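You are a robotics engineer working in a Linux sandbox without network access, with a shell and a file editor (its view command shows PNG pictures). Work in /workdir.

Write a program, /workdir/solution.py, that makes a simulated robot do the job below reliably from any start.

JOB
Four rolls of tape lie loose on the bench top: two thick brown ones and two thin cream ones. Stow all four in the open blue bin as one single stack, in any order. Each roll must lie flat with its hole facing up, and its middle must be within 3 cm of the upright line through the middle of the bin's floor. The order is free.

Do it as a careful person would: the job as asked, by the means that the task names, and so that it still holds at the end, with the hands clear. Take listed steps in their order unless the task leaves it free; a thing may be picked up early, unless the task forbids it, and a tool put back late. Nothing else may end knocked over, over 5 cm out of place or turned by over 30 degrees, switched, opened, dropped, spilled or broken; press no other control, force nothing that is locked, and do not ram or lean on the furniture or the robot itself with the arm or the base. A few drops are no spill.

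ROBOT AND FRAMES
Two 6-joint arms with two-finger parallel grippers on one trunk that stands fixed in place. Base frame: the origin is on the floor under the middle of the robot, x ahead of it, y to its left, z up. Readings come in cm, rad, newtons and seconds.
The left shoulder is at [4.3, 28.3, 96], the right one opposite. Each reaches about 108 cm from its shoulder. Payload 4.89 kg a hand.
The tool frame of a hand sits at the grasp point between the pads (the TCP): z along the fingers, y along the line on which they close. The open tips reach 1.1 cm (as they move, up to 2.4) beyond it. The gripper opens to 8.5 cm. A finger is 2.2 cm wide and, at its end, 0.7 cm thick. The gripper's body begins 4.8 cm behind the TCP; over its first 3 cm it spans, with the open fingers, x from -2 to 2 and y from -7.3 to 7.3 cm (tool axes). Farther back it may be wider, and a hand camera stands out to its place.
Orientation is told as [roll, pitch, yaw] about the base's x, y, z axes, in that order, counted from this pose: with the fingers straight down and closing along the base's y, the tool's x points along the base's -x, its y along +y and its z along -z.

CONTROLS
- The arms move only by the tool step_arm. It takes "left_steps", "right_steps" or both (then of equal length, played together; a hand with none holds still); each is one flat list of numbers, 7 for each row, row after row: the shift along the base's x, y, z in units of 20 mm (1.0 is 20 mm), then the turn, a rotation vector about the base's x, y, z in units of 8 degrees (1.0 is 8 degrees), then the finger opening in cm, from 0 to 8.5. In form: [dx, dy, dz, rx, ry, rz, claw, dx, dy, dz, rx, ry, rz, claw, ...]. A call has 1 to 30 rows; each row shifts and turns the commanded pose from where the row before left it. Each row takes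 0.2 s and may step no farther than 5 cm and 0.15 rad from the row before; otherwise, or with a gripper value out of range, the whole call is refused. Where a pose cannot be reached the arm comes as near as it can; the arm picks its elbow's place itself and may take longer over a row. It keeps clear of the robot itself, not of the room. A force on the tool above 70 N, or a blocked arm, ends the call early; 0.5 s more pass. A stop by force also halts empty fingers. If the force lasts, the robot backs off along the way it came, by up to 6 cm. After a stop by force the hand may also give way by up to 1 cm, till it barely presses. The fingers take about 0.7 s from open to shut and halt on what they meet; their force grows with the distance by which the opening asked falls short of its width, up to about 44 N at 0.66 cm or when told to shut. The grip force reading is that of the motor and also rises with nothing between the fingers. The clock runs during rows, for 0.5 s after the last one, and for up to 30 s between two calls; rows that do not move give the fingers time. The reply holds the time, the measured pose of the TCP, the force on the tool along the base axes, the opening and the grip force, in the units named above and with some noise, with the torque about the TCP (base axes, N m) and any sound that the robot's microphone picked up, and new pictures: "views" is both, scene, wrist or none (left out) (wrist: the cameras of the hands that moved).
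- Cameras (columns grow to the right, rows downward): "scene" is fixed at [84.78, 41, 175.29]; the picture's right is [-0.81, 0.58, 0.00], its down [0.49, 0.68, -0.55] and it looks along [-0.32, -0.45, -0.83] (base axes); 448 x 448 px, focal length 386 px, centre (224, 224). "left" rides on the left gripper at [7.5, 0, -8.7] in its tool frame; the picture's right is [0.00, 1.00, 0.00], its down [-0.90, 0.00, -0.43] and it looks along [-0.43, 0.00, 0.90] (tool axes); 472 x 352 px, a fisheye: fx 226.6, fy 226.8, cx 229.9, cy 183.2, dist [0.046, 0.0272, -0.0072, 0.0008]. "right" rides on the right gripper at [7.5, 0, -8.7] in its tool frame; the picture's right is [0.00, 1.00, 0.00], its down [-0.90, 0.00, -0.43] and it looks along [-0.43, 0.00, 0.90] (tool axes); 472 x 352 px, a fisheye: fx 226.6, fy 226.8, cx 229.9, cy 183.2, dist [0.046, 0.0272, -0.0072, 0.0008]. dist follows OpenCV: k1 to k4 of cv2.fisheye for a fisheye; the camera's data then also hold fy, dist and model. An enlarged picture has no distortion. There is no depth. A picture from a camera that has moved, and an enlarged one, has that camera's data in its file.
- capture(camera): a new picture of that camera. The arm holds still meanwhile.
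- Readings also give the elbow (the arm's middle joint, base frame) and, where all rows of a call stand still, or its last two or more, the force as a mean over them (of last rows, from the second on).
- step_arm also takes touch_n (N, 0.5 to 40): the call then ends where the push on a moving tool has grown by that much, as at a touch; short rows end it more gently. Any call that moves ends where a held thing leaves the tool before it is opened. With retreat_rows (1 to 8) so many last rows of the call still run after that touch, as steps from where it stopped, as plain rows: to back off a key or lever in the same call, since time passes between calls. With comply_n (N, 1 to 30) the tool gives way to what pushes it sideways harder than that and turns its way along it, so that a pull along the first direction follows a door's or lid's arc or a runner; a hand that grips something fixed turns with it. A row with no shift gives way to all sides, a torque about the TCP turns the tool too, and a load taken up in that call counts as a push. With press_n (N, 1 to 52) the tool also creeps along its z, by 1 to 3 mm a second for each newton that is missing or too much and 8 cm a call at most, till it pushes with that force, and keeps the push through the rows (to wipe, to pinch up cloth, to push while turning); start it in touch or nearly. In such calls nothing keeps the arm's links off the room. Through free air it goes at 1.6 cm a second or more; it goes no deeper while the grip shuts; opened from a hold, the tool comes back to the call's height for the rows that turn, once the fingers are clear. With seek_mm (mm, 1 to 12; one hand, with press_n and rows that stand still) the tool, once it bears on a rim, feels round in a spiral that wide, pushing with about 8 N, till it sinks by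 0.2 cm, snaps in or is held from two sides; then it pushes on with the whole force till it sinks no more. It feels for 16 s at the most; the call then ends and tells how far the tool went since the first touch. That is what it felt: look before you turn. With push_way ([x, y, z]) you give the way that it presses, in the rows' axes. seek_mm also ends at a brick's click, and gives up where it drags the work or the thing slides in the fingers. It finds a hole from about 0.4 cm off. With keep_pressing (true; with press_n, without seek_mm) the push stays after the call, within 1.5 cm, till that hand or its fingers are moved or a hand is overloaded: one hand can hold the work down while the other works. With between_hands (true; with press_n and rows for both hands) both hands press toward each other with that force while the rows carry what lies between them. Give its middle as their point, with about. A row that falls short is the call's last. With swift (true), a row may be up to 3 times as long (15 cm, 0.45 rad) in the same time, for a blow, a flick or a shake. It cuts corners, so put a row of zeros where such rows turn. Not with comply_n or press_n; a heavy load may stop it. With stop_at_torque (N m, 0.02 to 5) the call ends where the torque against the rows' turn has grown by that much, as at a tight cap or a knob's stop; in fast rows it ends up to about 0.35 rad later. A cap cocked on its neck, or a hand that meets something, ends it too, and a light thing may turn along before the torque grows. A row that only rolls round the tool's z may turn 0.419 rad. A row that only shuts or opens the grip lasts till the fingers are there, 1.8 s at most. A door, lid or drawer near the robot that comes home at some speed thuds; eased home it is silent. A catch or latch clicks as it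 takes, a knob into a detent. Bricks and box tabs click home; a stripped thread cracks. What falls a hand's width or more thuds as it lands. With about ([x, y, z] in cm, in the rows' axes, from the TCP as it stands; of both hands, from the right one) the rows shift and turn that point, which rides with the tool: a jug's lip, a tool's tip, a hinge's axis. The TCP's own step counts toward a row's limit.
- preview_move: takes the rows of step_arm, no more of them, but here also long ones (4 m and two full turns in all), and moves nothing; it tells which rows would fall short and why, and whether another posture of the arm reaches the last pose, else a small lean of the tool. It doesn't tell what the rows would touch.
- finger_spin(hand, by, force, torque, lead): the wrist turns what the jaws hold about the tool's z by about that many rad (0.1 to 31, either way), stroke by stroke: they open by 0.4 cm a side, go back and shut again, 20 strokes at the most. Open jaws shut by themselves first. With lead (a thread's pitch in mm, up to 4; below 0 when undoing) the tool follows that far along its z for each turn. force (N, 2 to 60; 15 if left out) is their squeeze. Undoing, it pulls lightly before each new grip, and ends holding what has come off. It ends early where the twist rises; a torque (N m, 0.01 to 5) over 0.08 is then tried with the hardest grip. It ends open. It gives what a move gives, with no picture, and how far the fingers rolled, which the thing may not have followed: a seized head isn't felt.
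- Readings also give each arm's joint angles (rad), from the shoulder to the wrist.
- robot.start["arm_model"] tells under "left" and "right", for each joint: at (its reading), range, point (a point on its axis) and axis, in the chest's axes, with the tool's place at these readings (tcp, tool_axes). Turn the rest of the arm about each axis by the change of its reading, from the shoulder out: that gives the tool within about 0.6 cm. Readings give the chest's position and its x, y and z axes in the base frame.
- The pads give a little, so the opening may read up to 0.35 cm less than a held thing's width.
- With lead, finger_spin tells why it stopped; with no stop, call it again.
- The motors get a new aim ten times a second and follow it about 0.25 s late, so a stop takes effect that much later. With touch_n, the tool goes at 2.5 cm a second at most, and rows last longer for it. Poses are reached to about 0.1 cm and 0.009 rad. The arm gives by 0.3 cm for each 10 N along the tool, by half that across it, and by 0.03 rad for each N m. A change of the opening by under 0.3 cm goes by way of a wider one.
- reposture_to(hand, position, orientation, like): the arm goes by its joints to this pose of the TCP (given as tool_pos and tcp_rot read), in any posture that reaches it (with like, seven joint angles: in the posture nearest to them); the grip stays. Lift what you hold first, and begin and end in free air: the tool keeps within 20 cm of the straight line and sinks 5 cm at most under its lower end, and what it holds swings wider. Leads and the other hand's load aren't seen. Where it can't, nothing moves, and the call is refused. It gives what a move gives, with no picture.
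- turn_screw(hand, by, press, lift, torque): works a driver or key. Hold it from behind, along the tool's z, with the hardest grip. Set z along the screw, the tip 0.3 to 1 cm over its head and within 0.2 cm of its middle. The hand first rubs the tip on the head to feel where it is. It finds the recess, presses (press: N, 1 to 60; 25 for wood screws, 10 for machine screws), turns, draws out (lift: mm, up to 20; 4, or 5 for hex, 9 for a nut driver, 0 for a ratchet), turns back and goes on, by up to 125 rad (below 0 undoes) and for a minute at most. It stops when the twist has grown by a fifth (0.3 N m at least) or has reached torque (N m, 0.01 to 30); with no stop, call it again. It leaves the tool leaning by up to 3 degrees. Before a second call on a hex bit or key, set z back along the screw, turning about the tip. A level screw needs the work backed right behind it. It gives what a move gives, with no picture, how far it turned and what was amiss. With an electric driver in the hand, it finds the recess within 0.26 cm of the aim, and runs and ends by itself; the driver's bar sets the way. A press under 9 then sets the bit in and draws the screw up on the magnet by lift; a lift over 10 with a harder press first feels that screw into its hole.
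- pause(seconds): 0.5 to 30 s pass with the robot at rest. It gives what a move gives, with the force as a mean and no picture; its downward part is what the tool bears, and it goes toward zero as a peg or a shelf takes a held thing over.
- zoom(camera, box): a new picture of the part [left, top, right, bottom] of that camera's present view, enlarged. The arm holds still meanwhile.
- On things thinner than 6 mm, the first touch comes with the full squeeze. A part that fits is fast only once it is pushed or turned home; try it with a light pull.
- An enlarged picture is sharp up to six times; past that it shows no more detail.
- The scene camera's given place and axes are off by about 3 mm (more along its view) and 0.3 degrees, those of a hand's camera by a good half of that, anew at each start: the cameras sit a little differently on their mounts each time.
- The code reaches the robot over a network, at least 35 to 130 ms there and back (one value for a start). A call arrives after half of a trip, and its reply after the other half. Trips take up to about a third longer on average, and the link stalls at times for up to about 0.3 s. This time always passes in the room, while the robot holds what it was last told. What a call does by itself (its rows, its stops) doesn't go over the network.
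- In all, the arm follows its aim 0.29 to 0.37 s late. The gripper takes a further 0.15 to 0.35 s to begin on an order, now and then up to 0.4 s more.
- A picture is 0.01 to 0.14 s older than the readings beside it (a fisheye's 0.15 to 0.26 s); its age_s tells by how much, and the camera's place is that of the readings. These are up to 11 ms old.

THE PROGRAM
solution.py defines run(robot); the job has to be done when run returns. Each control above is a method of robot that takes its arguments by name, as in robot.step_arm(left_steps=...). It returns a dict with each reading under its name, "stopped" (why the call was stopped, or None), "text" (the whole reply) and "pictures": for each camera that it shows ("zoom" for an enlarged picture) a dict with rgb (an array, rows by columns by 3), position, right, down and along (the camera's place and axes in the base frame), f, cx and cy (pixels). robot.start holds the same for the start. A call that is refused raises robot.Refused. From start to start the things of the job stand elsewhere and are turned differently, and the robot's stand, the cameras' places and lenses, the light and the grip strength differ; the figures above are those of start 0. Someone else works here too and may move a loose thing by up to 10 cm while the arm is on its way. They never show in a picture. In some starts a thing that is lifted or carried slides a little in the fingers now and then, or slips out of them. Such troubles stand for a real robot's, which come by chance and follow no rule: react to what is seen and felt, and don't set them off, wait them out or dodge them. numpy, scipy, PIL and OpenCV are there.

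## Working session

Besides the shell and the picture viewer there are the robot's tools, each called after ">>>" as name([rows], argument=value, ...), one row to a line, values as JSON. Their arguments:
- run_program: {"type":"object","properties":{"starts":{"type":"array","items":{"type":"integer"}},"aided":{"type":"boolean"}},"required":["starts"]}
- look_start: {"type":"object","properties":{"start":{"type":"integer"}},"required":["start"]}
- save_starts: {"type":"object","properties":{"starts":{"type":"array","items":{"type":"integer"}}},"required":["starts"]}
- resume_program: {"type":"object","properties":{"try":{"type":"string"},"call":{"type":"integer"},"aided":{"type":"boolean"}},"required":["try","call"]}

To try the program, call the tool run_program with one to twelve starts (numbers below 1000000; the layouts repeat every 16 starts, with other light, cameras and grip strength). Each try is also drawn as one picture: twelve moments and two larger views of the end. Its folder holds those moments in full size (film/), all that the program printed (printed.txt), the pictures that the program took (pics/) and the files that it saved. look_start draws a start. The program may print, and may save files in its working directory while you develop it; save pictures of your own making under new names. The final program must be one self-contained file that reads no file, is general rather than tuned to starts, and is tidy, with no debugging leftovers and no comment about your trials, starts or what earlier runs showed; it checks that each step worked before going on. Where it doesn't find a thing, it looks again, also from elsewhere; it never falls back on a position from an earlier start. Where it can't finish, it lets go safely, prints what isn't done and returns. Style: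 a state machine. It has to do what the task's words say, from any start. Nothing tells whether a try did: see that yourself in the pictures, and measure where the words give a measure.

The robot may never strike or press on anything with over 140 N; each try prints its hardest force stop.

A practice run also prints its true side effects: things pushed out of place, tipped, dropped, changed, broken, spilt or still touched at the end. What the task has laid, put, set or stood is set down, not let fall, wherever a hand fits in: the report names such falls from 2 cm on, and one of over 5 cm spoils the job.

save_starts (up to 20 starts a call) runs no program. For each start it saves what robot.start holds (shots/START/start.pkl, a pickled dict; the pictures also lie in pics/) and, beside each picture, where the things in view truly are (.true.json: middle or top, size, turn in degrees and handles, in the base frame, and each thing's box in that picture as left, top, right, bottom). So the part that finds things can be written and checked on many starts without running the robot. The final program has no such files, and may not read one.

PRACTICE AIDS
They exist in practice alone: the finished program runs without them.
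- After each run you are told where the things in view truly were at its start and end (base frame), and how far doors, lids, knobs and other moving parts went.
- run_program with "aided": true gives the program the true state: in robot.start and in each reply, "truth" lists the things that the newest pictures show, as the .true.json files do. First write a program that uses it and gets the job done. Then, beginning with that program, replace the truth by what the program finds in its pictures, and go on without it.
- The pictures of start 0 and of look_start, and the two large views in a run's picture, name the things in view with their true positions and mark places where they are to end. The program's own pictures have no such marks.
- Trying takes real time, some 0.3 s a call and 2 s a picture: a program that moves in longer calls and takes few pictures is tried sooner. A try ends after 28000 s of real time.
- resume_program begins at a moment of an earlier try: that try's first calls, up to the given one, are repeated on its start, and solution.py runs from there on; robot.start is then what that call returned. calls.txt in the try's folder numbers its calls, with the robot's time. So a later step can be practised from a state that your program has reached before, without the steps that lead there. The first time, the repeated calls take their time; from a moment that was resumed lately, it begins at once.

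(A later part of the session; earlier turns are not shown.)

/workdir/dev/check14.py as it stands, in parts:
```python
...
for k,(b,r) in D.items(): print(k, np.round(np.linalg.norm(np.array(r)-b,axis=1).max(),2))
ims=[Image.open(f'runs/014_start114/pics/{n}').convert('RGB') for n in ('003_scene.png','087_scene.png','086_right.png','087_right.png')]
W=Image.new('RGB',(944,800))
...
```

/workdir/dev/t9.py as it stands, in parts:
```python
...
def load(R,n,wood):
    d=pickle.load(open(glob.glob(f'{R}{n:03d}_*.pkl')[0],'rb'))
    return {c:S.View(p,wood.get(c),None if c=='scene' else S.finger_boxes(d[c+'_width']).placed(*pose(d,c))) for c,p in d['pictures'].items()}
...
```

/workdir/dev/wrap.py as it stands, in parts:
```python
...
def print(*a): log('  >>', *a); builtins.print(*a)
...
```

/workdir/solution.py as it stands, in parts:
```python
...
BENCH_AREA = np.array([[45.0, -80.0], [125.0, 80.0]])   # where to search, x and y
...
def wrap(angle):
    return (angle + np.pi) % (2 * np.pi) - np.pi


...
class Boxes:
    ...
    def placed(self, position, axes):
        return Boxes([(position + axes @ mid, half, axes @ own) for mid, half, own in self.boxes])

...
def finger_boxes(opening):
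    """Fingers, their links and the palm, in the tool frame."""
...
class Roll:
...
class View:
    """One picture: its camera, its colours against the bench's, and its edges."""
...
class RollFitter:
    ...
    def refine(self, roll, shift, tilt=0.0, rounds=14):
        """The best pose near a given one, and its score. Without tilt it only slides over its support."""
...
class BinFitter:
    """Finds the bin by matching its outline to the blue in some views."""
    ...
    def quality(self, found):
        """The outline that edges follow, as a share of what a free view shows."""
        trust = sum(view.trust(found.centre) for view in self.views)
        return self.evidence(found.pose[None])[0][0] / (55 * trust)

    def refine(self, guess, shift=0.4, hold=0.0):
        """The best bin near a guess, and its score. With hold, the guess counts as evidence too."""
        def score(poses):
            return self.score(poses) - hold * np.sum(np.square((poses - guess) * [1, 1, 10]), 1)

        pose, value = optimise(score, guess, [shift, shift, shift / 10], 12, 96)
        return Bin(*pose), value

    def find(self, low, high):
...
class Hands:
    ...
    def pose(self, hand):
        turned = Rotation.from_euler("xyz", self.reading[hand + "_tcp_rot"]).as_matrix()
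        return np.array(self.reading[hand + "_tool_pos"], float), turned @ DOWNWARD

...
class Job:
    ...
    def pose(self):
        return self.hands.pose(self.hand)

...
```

View /tmp/m114.png

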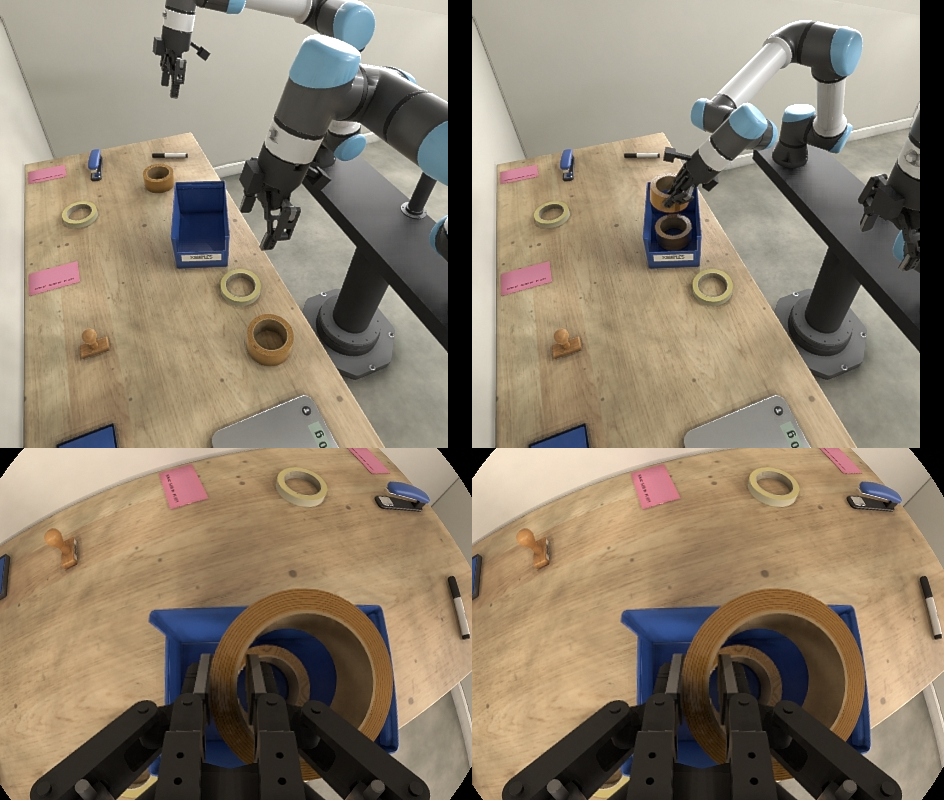

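```bash
cd /workdir && grep -n "^class \|^def " solution.py && sed -n '/^class BinFitter/,/^class [A-Z]/p' solution.py && sed -n '/^class View/,/def project/p' solution.py && cat runs/014_start114/pics/087_scene.json && cat dev/wrap.py | head -80
```

```text
31:def unit(v):
35:def wrap(angle):
39:def ramp(x, low, high):
43:def turn(vector):
50:def yawed(angle):
54:def swing(start, end):
61:def circle(count, phase=0.0):
66:class Boxes:
108:def finger_reach(opening):
113:def finger_boxes(opening):
132:def hand_points(opening):
140:class Bin:
174:class Roll:
258:def sample(image, pixels, outside=0.0):
263:def edge_field(channels, noise):
271:def edge_support(field, pixels, tangents):
278:class View:
358:def optimise(score, start, spread, rounds=12, count=100):
373:class RollFitter:
572:class BinFitter:
652:class Arm:
719:class Grip:
727:def grips_for(height):
745:class Pick:
759:class Put:
768:class Nudge:
777:def combinations(*choices):
781:def cheapest(costs, checks, limit):
798:def place_points(points, position, axes):
802:def crowding(gap):
807:def gap_to(things, points):
816:def distance_to(taken):
822:class Bench:
1048:def between(start, end, part):
1062:class Hands:
1161:def above(pose, height):
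1165:class State(Enum):
1183:class Job:
1532:def run(robot):
class BinFitter:
    """Finds the bin by matching its outline to the blue in some views."""

    def __init__(self, views, rolls=()):
        self.views = views
        for view in views:
            view.expect(rolls)
        self.blue_edges = [edge_field(view.blue, 0.03) for view in views]
        self.blueness = [cv2.GaussianBlur(view.blue - view.bare, (0, 0), 1.0) for view in views]
        end, side, rim, taper, post = BIN_LENGTH / 2 - 0.05, BIN_WIDTH / 2 - 0.05, BIN_HEIGHT - 0.15, 0.5, 0.95
        lines = []
        for s in (1, -1):
            back, front = [-end, s * side, rim], [end, s * side, rim]
            back_foot, front_foot = [taper - end, s * (side - taper), 0], [end - taper, s * (side - taper), 0]
            notch_top, notch = [end, s * (side - post), rim], [end - 0.15, s * (side - post), BIN_FRONT]
            lines += [(back, front), (back_foot, front_foot), (back, back_foot), (front, front_foot),
                      (notch_top, notch)]
            lines += [(p, [p[0], 0, p[2]]) for p in (back, back_foot, front_foot, notch)]
        points, ways = [], []
        for start, stop in np.array(lines):
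            count = int(np.linalg.norm(stop - start) / 1.2)
            points.append(np.linspace(start, stop, 2 * count + 1)[1::2])
            ways.append(np.tile(unit(stop - start), (count, 1)))
        self.points, self.ways = np.vstack(points), np.vstack(ways)

    def evidence(self, poses):
        """For each pose: how far its outline follows the edge of the blue, and how blue it is just within."""
        axes = yawed(poses[:, 2]).transpose(0, 2, 1)
        middles = np.column_stack([poses[:, :2], np.full(len(poses), BENCH_Z)])[:, None]
        points, ahead = middles + self.points @ axes, middles + (self.points + 0.2 * self.ways) @ axes
        within = middles + (self.points * [0.95, 0.92, 0.9] + 0.4 * UP) @ axes
        outline = filling = 0
        for view, edges, blueness in zip(self.views, self.blue_edges, self.blueness):
            pixels, seen = view.sight(points)
            trust = view.trust(middles[0, 0])
            outline += trust * np.sum(seen * edge_support(edges, pixels, view.project(ahead) - pixels), 1)
            pixels, seen = view.sight(within)
            filling += trust * np.sum(seen * sample(blueness, pixels), 1)
        return outline, filling

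    def score(self, poses):
        outline, filling = self.evidence(poses)
        return outline + 0.15 * filling

    def quality(self, found):
        """The outline that edges follow, as a share of what a free view shows."""
        trust = sum(view.trust(found.centre) for view in self.views)
        return self.evidence(found.pose[None])[0][0] / (55 * trust)

    def refine(self, guess, shift=0.4, hold=0.0):
        """The best bin near a guess, and its score. With hold, the guess counts as evidence too."""
        def score(poses):
            return self.score(poses) - hold * np.sum(np.square((poses - guess) * [1, 1, 10]), 1)

        pose, value = optimise(score, guess, [shift, shift, shift / 10], 12, 96)
        return Bin(*pose), value

    def find(self, low, high):
        ticks = [np.arange(a, b, 1.5) for a, b in zip(low, high)]
        cells = np.stack(np.meshgrid(*ticks, [BENCH_Z + BIN_HEIGHT / 2]), -1)[:, :, 0]
        votes = sum(sample(view.blue, view.project(cells)) for view in self.views)
        votes = cv2.GaussianBlur(votes, (0, 0), 4)
        x, y, _ = cells.reshape(-1, 3)[votes.argmax()]
        rough = [optimise(lambda poses: self.evidence(poses)[1], [x, y, heading], [3, 3, 0.3], 6, 64)[0]
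                 for heading in np.arange(8) * np.pi / 4]
        best = max((self.refine(pose, 0.8) for pose in rough), key=lambda fit: fit[1])[0].pose
        return max((self.refine(best + [0, 0, flip]) for flip in (0, np.pi)), key=lambda fit: fit[1])[0]


# ---------------------------------------------------------------- planning

HANDS = {"left": 1, "right": -1}
HEADROOM = 3.0          # between what is carried and the highest thing on the bench
LEAST_GAP = 0.3         # between the hand and anything that it must not touch
PINCH_RADIUS = 4.4      # where flat pads close on the curved wall
PINCH_WIDTH = 1.55
RELEASE = 1.4           # how much the fingers open to let go
NUDGE = 6.5             # how far a roll is dragged to free it, or to lay it over


class Arm:
class View:
    """One picture: its camera, its colours against the bench's, and its edges."""

    def __init__(self, picture, wood=None, fingers=None):
        self.position = np.array(picture["position"], float)
        self.axes = np.column_stack([picture["right"], picture["down"], picture["along"]])
        self.focal = np.array([picture["f"], picture.get("fy", picture["f"])])
        self.middle = np.array([picture["cx"], picture["cy"]]) - 0.5
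        self.fisheye = picture.get("dist")
        light = np.log(cv2.GaussianBlur(np.asarray(picture["rgb"], np.float32), (0, 0), 0.7) + 4)
        self.size = light.shape[1::-1]
        self.wood = self.bench_colour(light) if wood is None else wood
        red, green, blue = np.moveaxis(light - self.wood, -1, 0)
        a, b = red - green, green - blue
        self.brown = ramp(b, 0.08, 0.2) * ramp(a, 0.02, 0.07)
        self.cream = ramp(0.6 * b - a, 0.025, 0.07) * ramp(-a, 0.0, 0.04) * ramp(b, -0.25, -0.12)
        self.blue = ramp(-b, 0.33, 0.6)
        rest = np.clip(1 - self.brown - self.cream - self.blue, 0, 1)
        self.bare = rest * ramp(b, -0.14, -0.07)
        colours = np.dstack([self.brown, self.cream, self.blue, self.bare, rest - self.bare])
        self.suits = {name: colours @ np.float32(row) for name, row in SUITS.items()}
        red, green, blue = np.exp([red, green, blue])
        self.edges = edge_field(np.dstack([green, 2 * (red - green), 2 * (green - blue)]), 0.02)
        self.rays = self.pixel_rays()
        self.hand_depth = np.full(self.rays.shape[:2], np.inf)
        if fingers is not None:
            hit = np.isfinite(fingers.depth(self.position, self.rays))
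            self.hand_depth[cv2.dilate(hit.astype(np.uint8), np.ones((3, 3), np.uint8)) > 0] = 0
        self.expect([])

    def bend(self, angle):
        k1, k2, k3, k4 = self.fisheye
        square = angle * angle
        return angle * (1 + square * (k1 + square * (k2 + square * (k3 + square * k4))))

    def project(self, points):
{"position": [91.33, 69.61, 170.09], "right": [-0.9322, 0.362, 0.0], "down": [0.2527, 0.6505, -0.7163], "along": [-0.2593, -0.6677, -0.6978], "f": 373.3, "cx": 224.0, "cy": 224.0, "age_s": 0.091}

# ================================================================ DEV WRAPPER (not part of the final program)
import builtins, pickle, time, traceback
LOG = open('log.txt', 'a')
def log(*a): builtins.print(*a, file=LOG, flush=True)
def print(*a): log('  >>', *a); builtins.print(*a)
def fmt(r): return 'None' if r is None else f"{r.height}@{np.round(r.centre,1).tolist()}/{np.degrees(r.tilt):.0f}"
CTX = dict(state='', n=0, truth=[], job=None)
def terr(r):
    T = [t for t in CTX['truth'] if 'tape' in t['name'] and abs(t['size'][2]-r.height) < .1]
    if not T: return ''
    t = min(T, key=lambda t: np.linalg.norm(np.array(t['centre'])-r.centre))
    return f"(err {np.round(r.centre-t['centre'],1).tolist()} true tilt {t['tilt']})"
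class Spy:
    def __init__(s, robot): s.r = robot; s.start = robot.start; s.Refused = robot.Refused
    def step_arm(s, **kw):
        kw = HOOK(s, kw) or kw
        res = s.r.step_arm(**kw); CTX['n'] += 1
        h = 'left' if 'left_steps' in kw else 'right'
        if res.get('pictures'):
            CTX['truth'] = res.get('truth', []); pickle.dump(res, open(f"{CTX['n']:03d}_{CTX['state']}.pkl", 'wb'))
        opt = {k: v for k, v in kw.items() if 'steps' not in k}
        short = [l for l in res['text'].split('\n') if any(w in l for w in ('short', 'sound', 'heard', 'thud', 'reach'))]
        if res['stopped'] or short or VERBOSE:
            log(f"     #{CTX['n']} {h[0]} t{res['time']} n{len(kw[h+'_steps'])//7}", opt, res[h+'_tool_pos'], 'w', res[h+'_width'], 'F', res[h+'_wrist_force'], (res['stopped'] or '')[:60], [l[:150] for l in short] or '')
        return res
VERBOSE = False
def HOOK(spy, kw): return None
def spy_on(name):
    f = getattr(Job, name)
    def g(self):
        CTX['state'] = name; t0 = time.process_time(); out = f(self); b = self.bench; x = ''
        if name == 'find_bin' and b.bin is not None:
            T = [t for t in CTX['truth'] if t['name'] in ('parts bin', 'blue bin')]
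            x = f"bin {np.round(b.bin.pose[:2],1).tolist()} {np.degrees(wrap(b.bin.pose[2])):.0f}" + (f" true {T[0].get('centre', T[0].get('top'))[:2]} {np.degrees(wrap(np.radians(T[0]['yaw']-90))):.0f}" if T else '')
        if name in ('find_rolls', 'release'): x = 'stack ' + ' '.join(map(fmt, b.stack)) + (terr(b.stack[-1]) if b.stack else '') + ' loose ' + ' '.join(map(fmt, b.loose))
        if name in ('choose', 'make_room') and out is State.APPROACH:
            p = self.pick; x = f"{p.hand} {fmt(p.roll)} w{p.grip.width} d{p.grip.depth} slope {np.degrees(np.arccos(min(1,-p.pose[1][2,2]))):.0f} cost {p.cost:.1f} direct {p.direct}"
        if name == 'aim': x = fmt(self.pick.roll) + terr(self.pick.roll)
        if name in ('grasp', 'lift', 'carry', 'place') and self.held is not None:
            r = self.held.moved(*self.pose); x = f"{fmt(r)}{terr(r)} depth {self.grip_depth():.1f} w {self.hands.width(self.hand)}"
            if name == 'carry' and self.put: x += f" put {fmt(self.put.roll)} cost {self.put.cost:.1f} stack {self.to_stack}"
        log(f"#{CTX['n']} t{self.hands.reading['time']:.0f} {name} -> {out and out.name} [{time.process_time()-t0:.1f}s] {x}")
        return out
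    setattr(Job, name, g)
for st in State: spy_on(st.name.lower())
def run(robot):
    try:
        CTX['job'] = Job(Spy(robot)); CTX['job'].run()
    except Exception:
        log(traceback.format_exc()); raise
```

View /workdir/runs/014_start119/pics/121_scene.png

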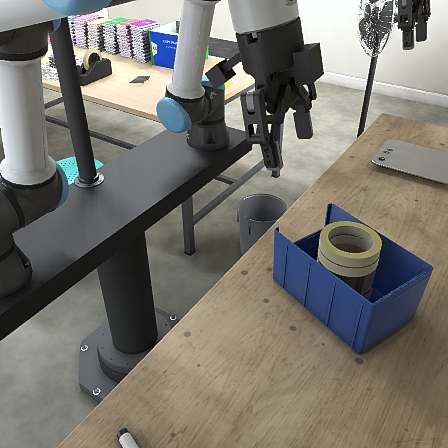

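```bash
cd /workdir && sed -n 1062,1300p solution.py; cat runs/014_start114/pics/087_right.json
```

```text
class Hands:
    """Moves the hands, takes pictures and keeps the newest readings."""

    def __init__(self, robot, arms):
        self.robot, self.arms, self.reading = robot, arms, robot.start
        self.opening = dict.fromkeys(HANDS, WIDE)
        self.wood = {}

    def pose(self, hand):
        turned = Rotation.from_euler("xyz", self.reading[hand + "_tcp_rot"]).as_matrix()
        return np.array(self.reading[hand + "_tool_pos"], float), turned @ DOWNWARD

    def width(self, hand):
        return self.reading[hand + "_width"]

    def play(self, hands, steps, **options):
        """Play rows of shifts and turns (cm, rad); tell whether they ran to their end."""
        steps = steps / np.repeat([2.0, np.radians(8)], 3)
        for start in range(0, len(steps), 30):
            rows = {hand + "_steps": np.insert(steps[start:start + 30], 6, self.opening[hand], 1).ravel().tolist()
                    for hand in hands}
            self.reading = self.robot.step_arm(**rows, **options)
            if self.reading["stopped"]:
                return False
        return True

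    def lean_and_yaw(self, hand, pose):
        """An orientation as a lean and a yaw, the yaw counted so that the wrist stays within its range."""
        lean, heading = swing(-UP, pose[1][:, 2]), self.arms[hand].heading(*pose)
        x, y, _ = (turn(-lean) @ pose[1] @ DOWNWARD)[:, 0]
        return np.append(lean, heading + wrap(np.arctan2(y, x) - heading))

    def distance(self, hand, pose):
        return np.linalg.norm(self.pose(hand)[0] - pose[0])

    def move(self, hand, pose, pace=4.0, pivot=(0, 0, 0), **options):
        """Go to a pose with a point of the tool on a straight line, pace cm a row; tell whether it got there."""
        ends = self.pose(hand), pose
        first, last = (self.lean_and_yaw(hand, end) for end in ends)
        start, stop = (position + axes @ pivot for position, axes in ends)
        swivel = np.linalg.norm((last - first)[:3]) + abs(last[3] - first[3])
        count = int(max(np.linalg.norm(stop - start) / pace, swivel / 0.14)) + 1
        angles = np.linspace(first, last, count + 1)
        axes = turn(angles[:, :3]) @ yawed(angles[:, 3]) @ DOWNWARD
        shifts = np.diff(np.linspace(start, stop, count + 1) - axes @ pivot, axis=0)
        turns = Rotation.from_matrix(axes[1:] @ axes[:-1].transpose(0, 2, 1)).as_rotvec()
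        return self.play([hand], np.hstack([shifts, turns]), **options) and self.distance(hand, pose) < 1.2

    def creep(self, hand, pose):
        """Go to a pose slowly, and stop at a touch."""
        return self.move(hand, pose, 0.5, touch_n=5)

    def touch_down(self, hand, depth):
        """Go down very slowly, by depth at most; tell whether something was touched."""
        self.move(hand, above(self.pose(hand), -depth), 0.12, touch_n=3)
        return bool(self.reading["stopped"])

    def drag(self, hand, shift):
        """Go sideways slowly while pressing down lightly."""
        self.play([hand], np.tile([*shift / 20, 0, 0, 0], (20, 1)), press_n=4, push_way=[0, 0, -1])

    def grip(self, hand, opening):
        self.opening[hand] = float(np.clip(opening, 0, WIDE))
        self.play([hand], np.zeros((3, 6)))

    def visit(self, hand, pose):
        """Take an empty hand to a pose high over the bench."""
        self.opening[hand] = WIDE
        if self.distance(hand, pose) > 1.2:
            self.move(hand, pose)

    def park(self, hand):
        self.visit(hand, (PARK * [1, HANDS[hand], 1], DOWNWARD))

    def make_way_for(self, hand):
        for other in HANDS:
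            if other != hand:
                self.park(other)

    def look(self, *hands, scene=False):
        self.play(hands, np.zeros((2, 6)), views="both" if scene else "wrist")
        views = []
        for camera, picture in self.reading["pictures"].items():
            fingers = finger_boxes(self.width(camera)).placed(*self.pose(camera)) if camera in HANDS else None
            views.append(View(picture, self.wood.get(camera), fingers))
            self.wood[camera] = views[-1].wood
        return views

    def look_at(self, target, distance):
        """Views of a point from the nearer hand that can get one."""
        for hand in sorted(HANDS, key=lambda hand: np.linalg.norm(self.arms[hand].base - target)):
            pose = self.arms[hand].viewpoint(target, distance)
            if pose is not None:
                self.make_way_for(hand)
                self.visit(hand, pose)
                return self.look(hand)
        return []


def above(pose, height):
    return pose[0] + height * UP, pose[1]


class State(Enum):
    SURVEY = auto()         # look over the whole bench
    FIND_BIN = auto()
    FIND_ROLLS = auto()
    SEARCH = auto()         # look from another place for what is missing
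    CHOOSE = auto()
    MAKE_ROOM = auto()      # for a roll that no grip fits
    APPROACH = auto()
    AIM = auto()
    GRASP = auto()
    LIFT = auto()
    CARRY = auto()
    PLACE = auto()
    RELEASE = auto()
    RECOVER = auto()        # free the hand and get it clear, to take stock anew
    FINISH = auto()


class Job:
    """The state machine. Each state is a method of its name that returns the next state."""

    def __init__(self, robot):
        self.robot, self.bench = robot, Bench(robot.start)
        self.hands = Hands(robot, self.bench.arms)
        self.views, self.lookouts = [], []
        self.surveyed = False       # whether nothing was touched since the last survey
        self.hand = "left"          # the hand at work
        self.held = None            # the roll in it, in the tool frame
        self.pick = self.put = None
        self.to_stack = False
        self.picks = self.tries = self.nudges = 0

    def run(self):
        state = State.SURVEY
        for _ in range(MOST_STEPS):
            if state is State.FINISH:
                break
            try:
                state = getattr(self, state.name.lower())()
            except self.robot.Refused as refusal:
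                print(f"A call was refused: {refusal}")
                state = State.FINISH if state is State.RECOVER else State.RECOVER
        self.finish()

    @property
    def pose(self):
        return self.hands.pose(self.hand)

    # Taking stock.

    def survey(self):
        for hand, side in HANDS.items():
            self.hands.visit(hand, self.bench.arms[hand].viewpoint(np.array([80, 27 * side, BENCH_Z]), 47, 15))
        self.views, self.lookouts = self.hands.look(*HANDS, scene=True), list(LOOKOUTS)
        self.bench.loose, self.surveyed = [], True
        return State.FIND_BIN

    def find_bin(self):
        bench = self.bench
        fitter = BinFitter(self.views)
        found = fitter.find(*BENCH_AREA)
        if fitter.quality(found) < 0.25:
            bench.bin_seen = False
            return State.SEARCH
        for along in (-8, 0, 8):
            self.views += self.hands.look_at(found.centre + found.axes @ [along, 0, 5], 34)
        bench.set_bin(BinFitter(self.views).refine(found.pose)[0])
        return State.FIND_ROLLS

    def find_rolls(self):
        bench = self.bench
        for _ in range(4):
            for height in bench.missing():
                roll = RollFitter(height, self.views, bench.things()).locate(*BENCH_AREA)
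                if roll is not None:
                    bench.loose.append(roll)
            if self.top_is_there():
                break
        bench.adopt()
        bench.map_room(self.views)
        return State.SEARCH if bench.missing() else State.CHOOSE

    def top_is_there(self):
        """Check the top of the stack. It is counted as loose if it has shifted, and as missing if it has gone."""
        bench = self.bench
        if not bench.stack or bench.buried(bench.stack[-1]):
            return True
        top = bench.stack.pop()
        fitter = RollFitter(top.height, self.views, bench.things())
        roll = fitter.settle(fitter.track(top)[0])
        if fitter.doubts(roll):
            return False
        bench.loose.append(roll if fitter.believes(roll) else top)
        bench.adopt()
        return True

    def search(self):
        if not self.lookouts:
            return State.CHOOSE if self.bench.bin_seen else State.FINISH
        self.views += self.hands.look_at(np.array([*self.lookouts.pop(0), BENCH_Z]), 42)
        return State.FIND_ROLLS if self.bench.bin_seen else State.FIND_BIN

    def choose(self):
        bench = self.bench
        self.picks += 1
        if not bench.loose or self.picks > MOST_PICKS:
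            return State.FINISH if self.surveyed else State.SURVEY
        picks = [pick for pick in map(bench.plan_for, bench.next_rolls()) if pick is not None]
        if not picks:
            return State.MAKE_ROOM if self.surveyed else State.SURVEY
        self.pick = min(picks, key=lambda pick: pick.cost)
        return State.APPROACH

    def make_room(self):
        """Take the top off the stack if that is what hems the roll in; otherwise drag the roll."""
        bench = self.bench
        roll = max(bench.next_rolls(), key=lambda roll: roll.top)
        nudge = bench.plan_nudge(roll)
        self.nudges += 1
        if self.nudges > MOST_NUDGES:
            return State.FINISH
        if bench.in_bin(roll) and bench.stack and (nudge is None or self.nudges % 2 == 0):
            bench.loose.append(bench.stack.pop())
            self.pick = bench.plan_for(bench.loose[-1])
            if self.pick is not None:
                return State.APPROACH
            bench.stack.append(bench.loose.pop())
        if nudge is None:
            return State.SURVEY
        self.hand, self.surveyed = nudge.hand, False
        self.hands.make_way_for(self.hand)
        self.hands.opening[self.hand] = 0.0
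        self.hands.move(self.hand, nudge.high)
        if self.hands.creep(self.hand, above(nudge.pose, 1.0)) and self.hands.touch_down(self.hand, 2.5):
            self.hands.drag(self.hand, nudge.shift)
        bench.failed_grasps.clear()
{"position": [71.6, -0.58, 121.25], "right": [-0.3437, -0.939, 0.0035], "down": [-0.9092, 0.3318, -0.2513], "along": [0.2347, -0.0895, -0.9679], "f": 226.6, "cx": 229.9, "cy": 183.2, "fy": 226.8, "dist": [0.046, 0.0272, -0.0072, 0.0008], "model": "fisheye", "age_s": 0.151}
```

```bash
cd /workdir && sed -n 140,257p solution.py | grep -n "def \|class " ; sed -n 174,200p solution.py; cat > dev/replay114.py <<'EOF'
import sys, json, numpy as np
sys.path.insert(0,'.')
from PIL import Image
from solution import *
D='runs/014_start114/pics/'
CAM=np.array([[0,1,0],[-.9,0,-.43],[-.43,0,.9]]).T
CAM=CAM/np.linalg.norm(CAM,axis=0)
wood={}
def view(n,w=8.5):
    p=json.load(open(D+n+'.json')); p['rgb']=np.asarray(Image.open(D+n+'.png').convert('RGB'))
    cam=n[4:]; f=None
    if cam!='scene':
        A=np.column_stack([p['right'],p['down'],p['along']])@CAM.T
        f=finger_boxes(w).placed(np.array(p['position'])-A@[7.5,0,-8.7],A)
    v=View(p,wood.get(cam),f); wood[cam]=v.wood; return v
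def show(t,b): print(t,np.round(b.pose[:2],2),round(np.degrees(wrap(b.pose[2])),1))
for first,more in ((['003_scene','003_left','003_right'],['007_right','009_right','013_left']),(['034_scene','034_left','034_right'],['038_right','041_right','045_left'])):
    V=[view(n) for n in first]; F=BinFitter(V); f=F.find(*BENCH_AREA); show('find',f)
    V+=[view(n) for n in more]; b=BinFitter(V).refine(f.pose)[0]; show('refined',b)
import pickle; pickle.dump(b.pose,open('/tmp/b.pkl','wb'))
rolls=[Roll(4.8,np.array([70.1,-4.9,92.8]))] if False else []
V=[view('086_right',1.5)]; F=BinFitter(V,rolls); r=F.refine(b.pose,0.4,5.0)[0]; show('086',r); print(F.quality(r),F.quality(b))
V=[view('087_scene'),view('087_right',1.5)]; F=BinFitter(V,rolls); r=F.find(b.centre[:2]-20,b.centre[:2]+20); show('087',r); print(F.quality(r),F.quality(b))
EOF
python3 dev/replay114.py; rm -rf __pycache__
```

```text
1:class Bin:
5:    def __init__(self, x, y, heading):
19:    def local(self, points):
22:    def covers(self, point, margin=0.0):
27:    def distance(self, points):
30:    def depth(self, origin, rays):
35:class Roll:
42:    def name(self):
46:    def tilt(self):
50:    def frame(self):
55:    def axes(self):
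60:    def half_span(self):
65:    def bottom(self):
69:    def top(self):
72:    def moved(self, position, axes):
76:    def relative(self, position, axes):
79:    def shifted(self, offset):
82:    def outline(self):
86:    def distance(self, points):
94:    def depth(self, origin, rays):
class Roll:
    height: float
    centre: np.ndarray
    axis: np.ndarray
    radius = 6.0        # of a ball about its centre that holds it

    @property
    def name(self):
        return "brown roll" if self.height == THICK else "cream roll"

    @property
    def tilt(self):
        return np.arccos(min(1.0, abs(self.axis[2])))

    @property
    def frame(self):
        """A frame with z along the roll's axis."""
        return turn(swing(UP, self.axis)) if self.axis[2] > 0 else turn(swing(-UP, self.axis)) @ DOWNWARD

    @property
    def axes(self):
        """A frame with z along the upper end of the roll's axis."""
        return turn(swing(UP, self.axis * np.copysign(1, self.axis[2])))

    @property
    def half_span(self):
        """Half of the height that the roll takes up as it lies."""
find [70.25 -4.68] 73.7
refined [70.29 -4.72] 72.0
find [70.3  -4.64] 73.9
refined [70.29 -4.74] 72.0
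086 [69.98 -4.42] 71.9
0.28522102978198904 0.056415575137657874
087 [69.98 -4.43] 71.8
0.38009603072991555 0.10326059920382938
```

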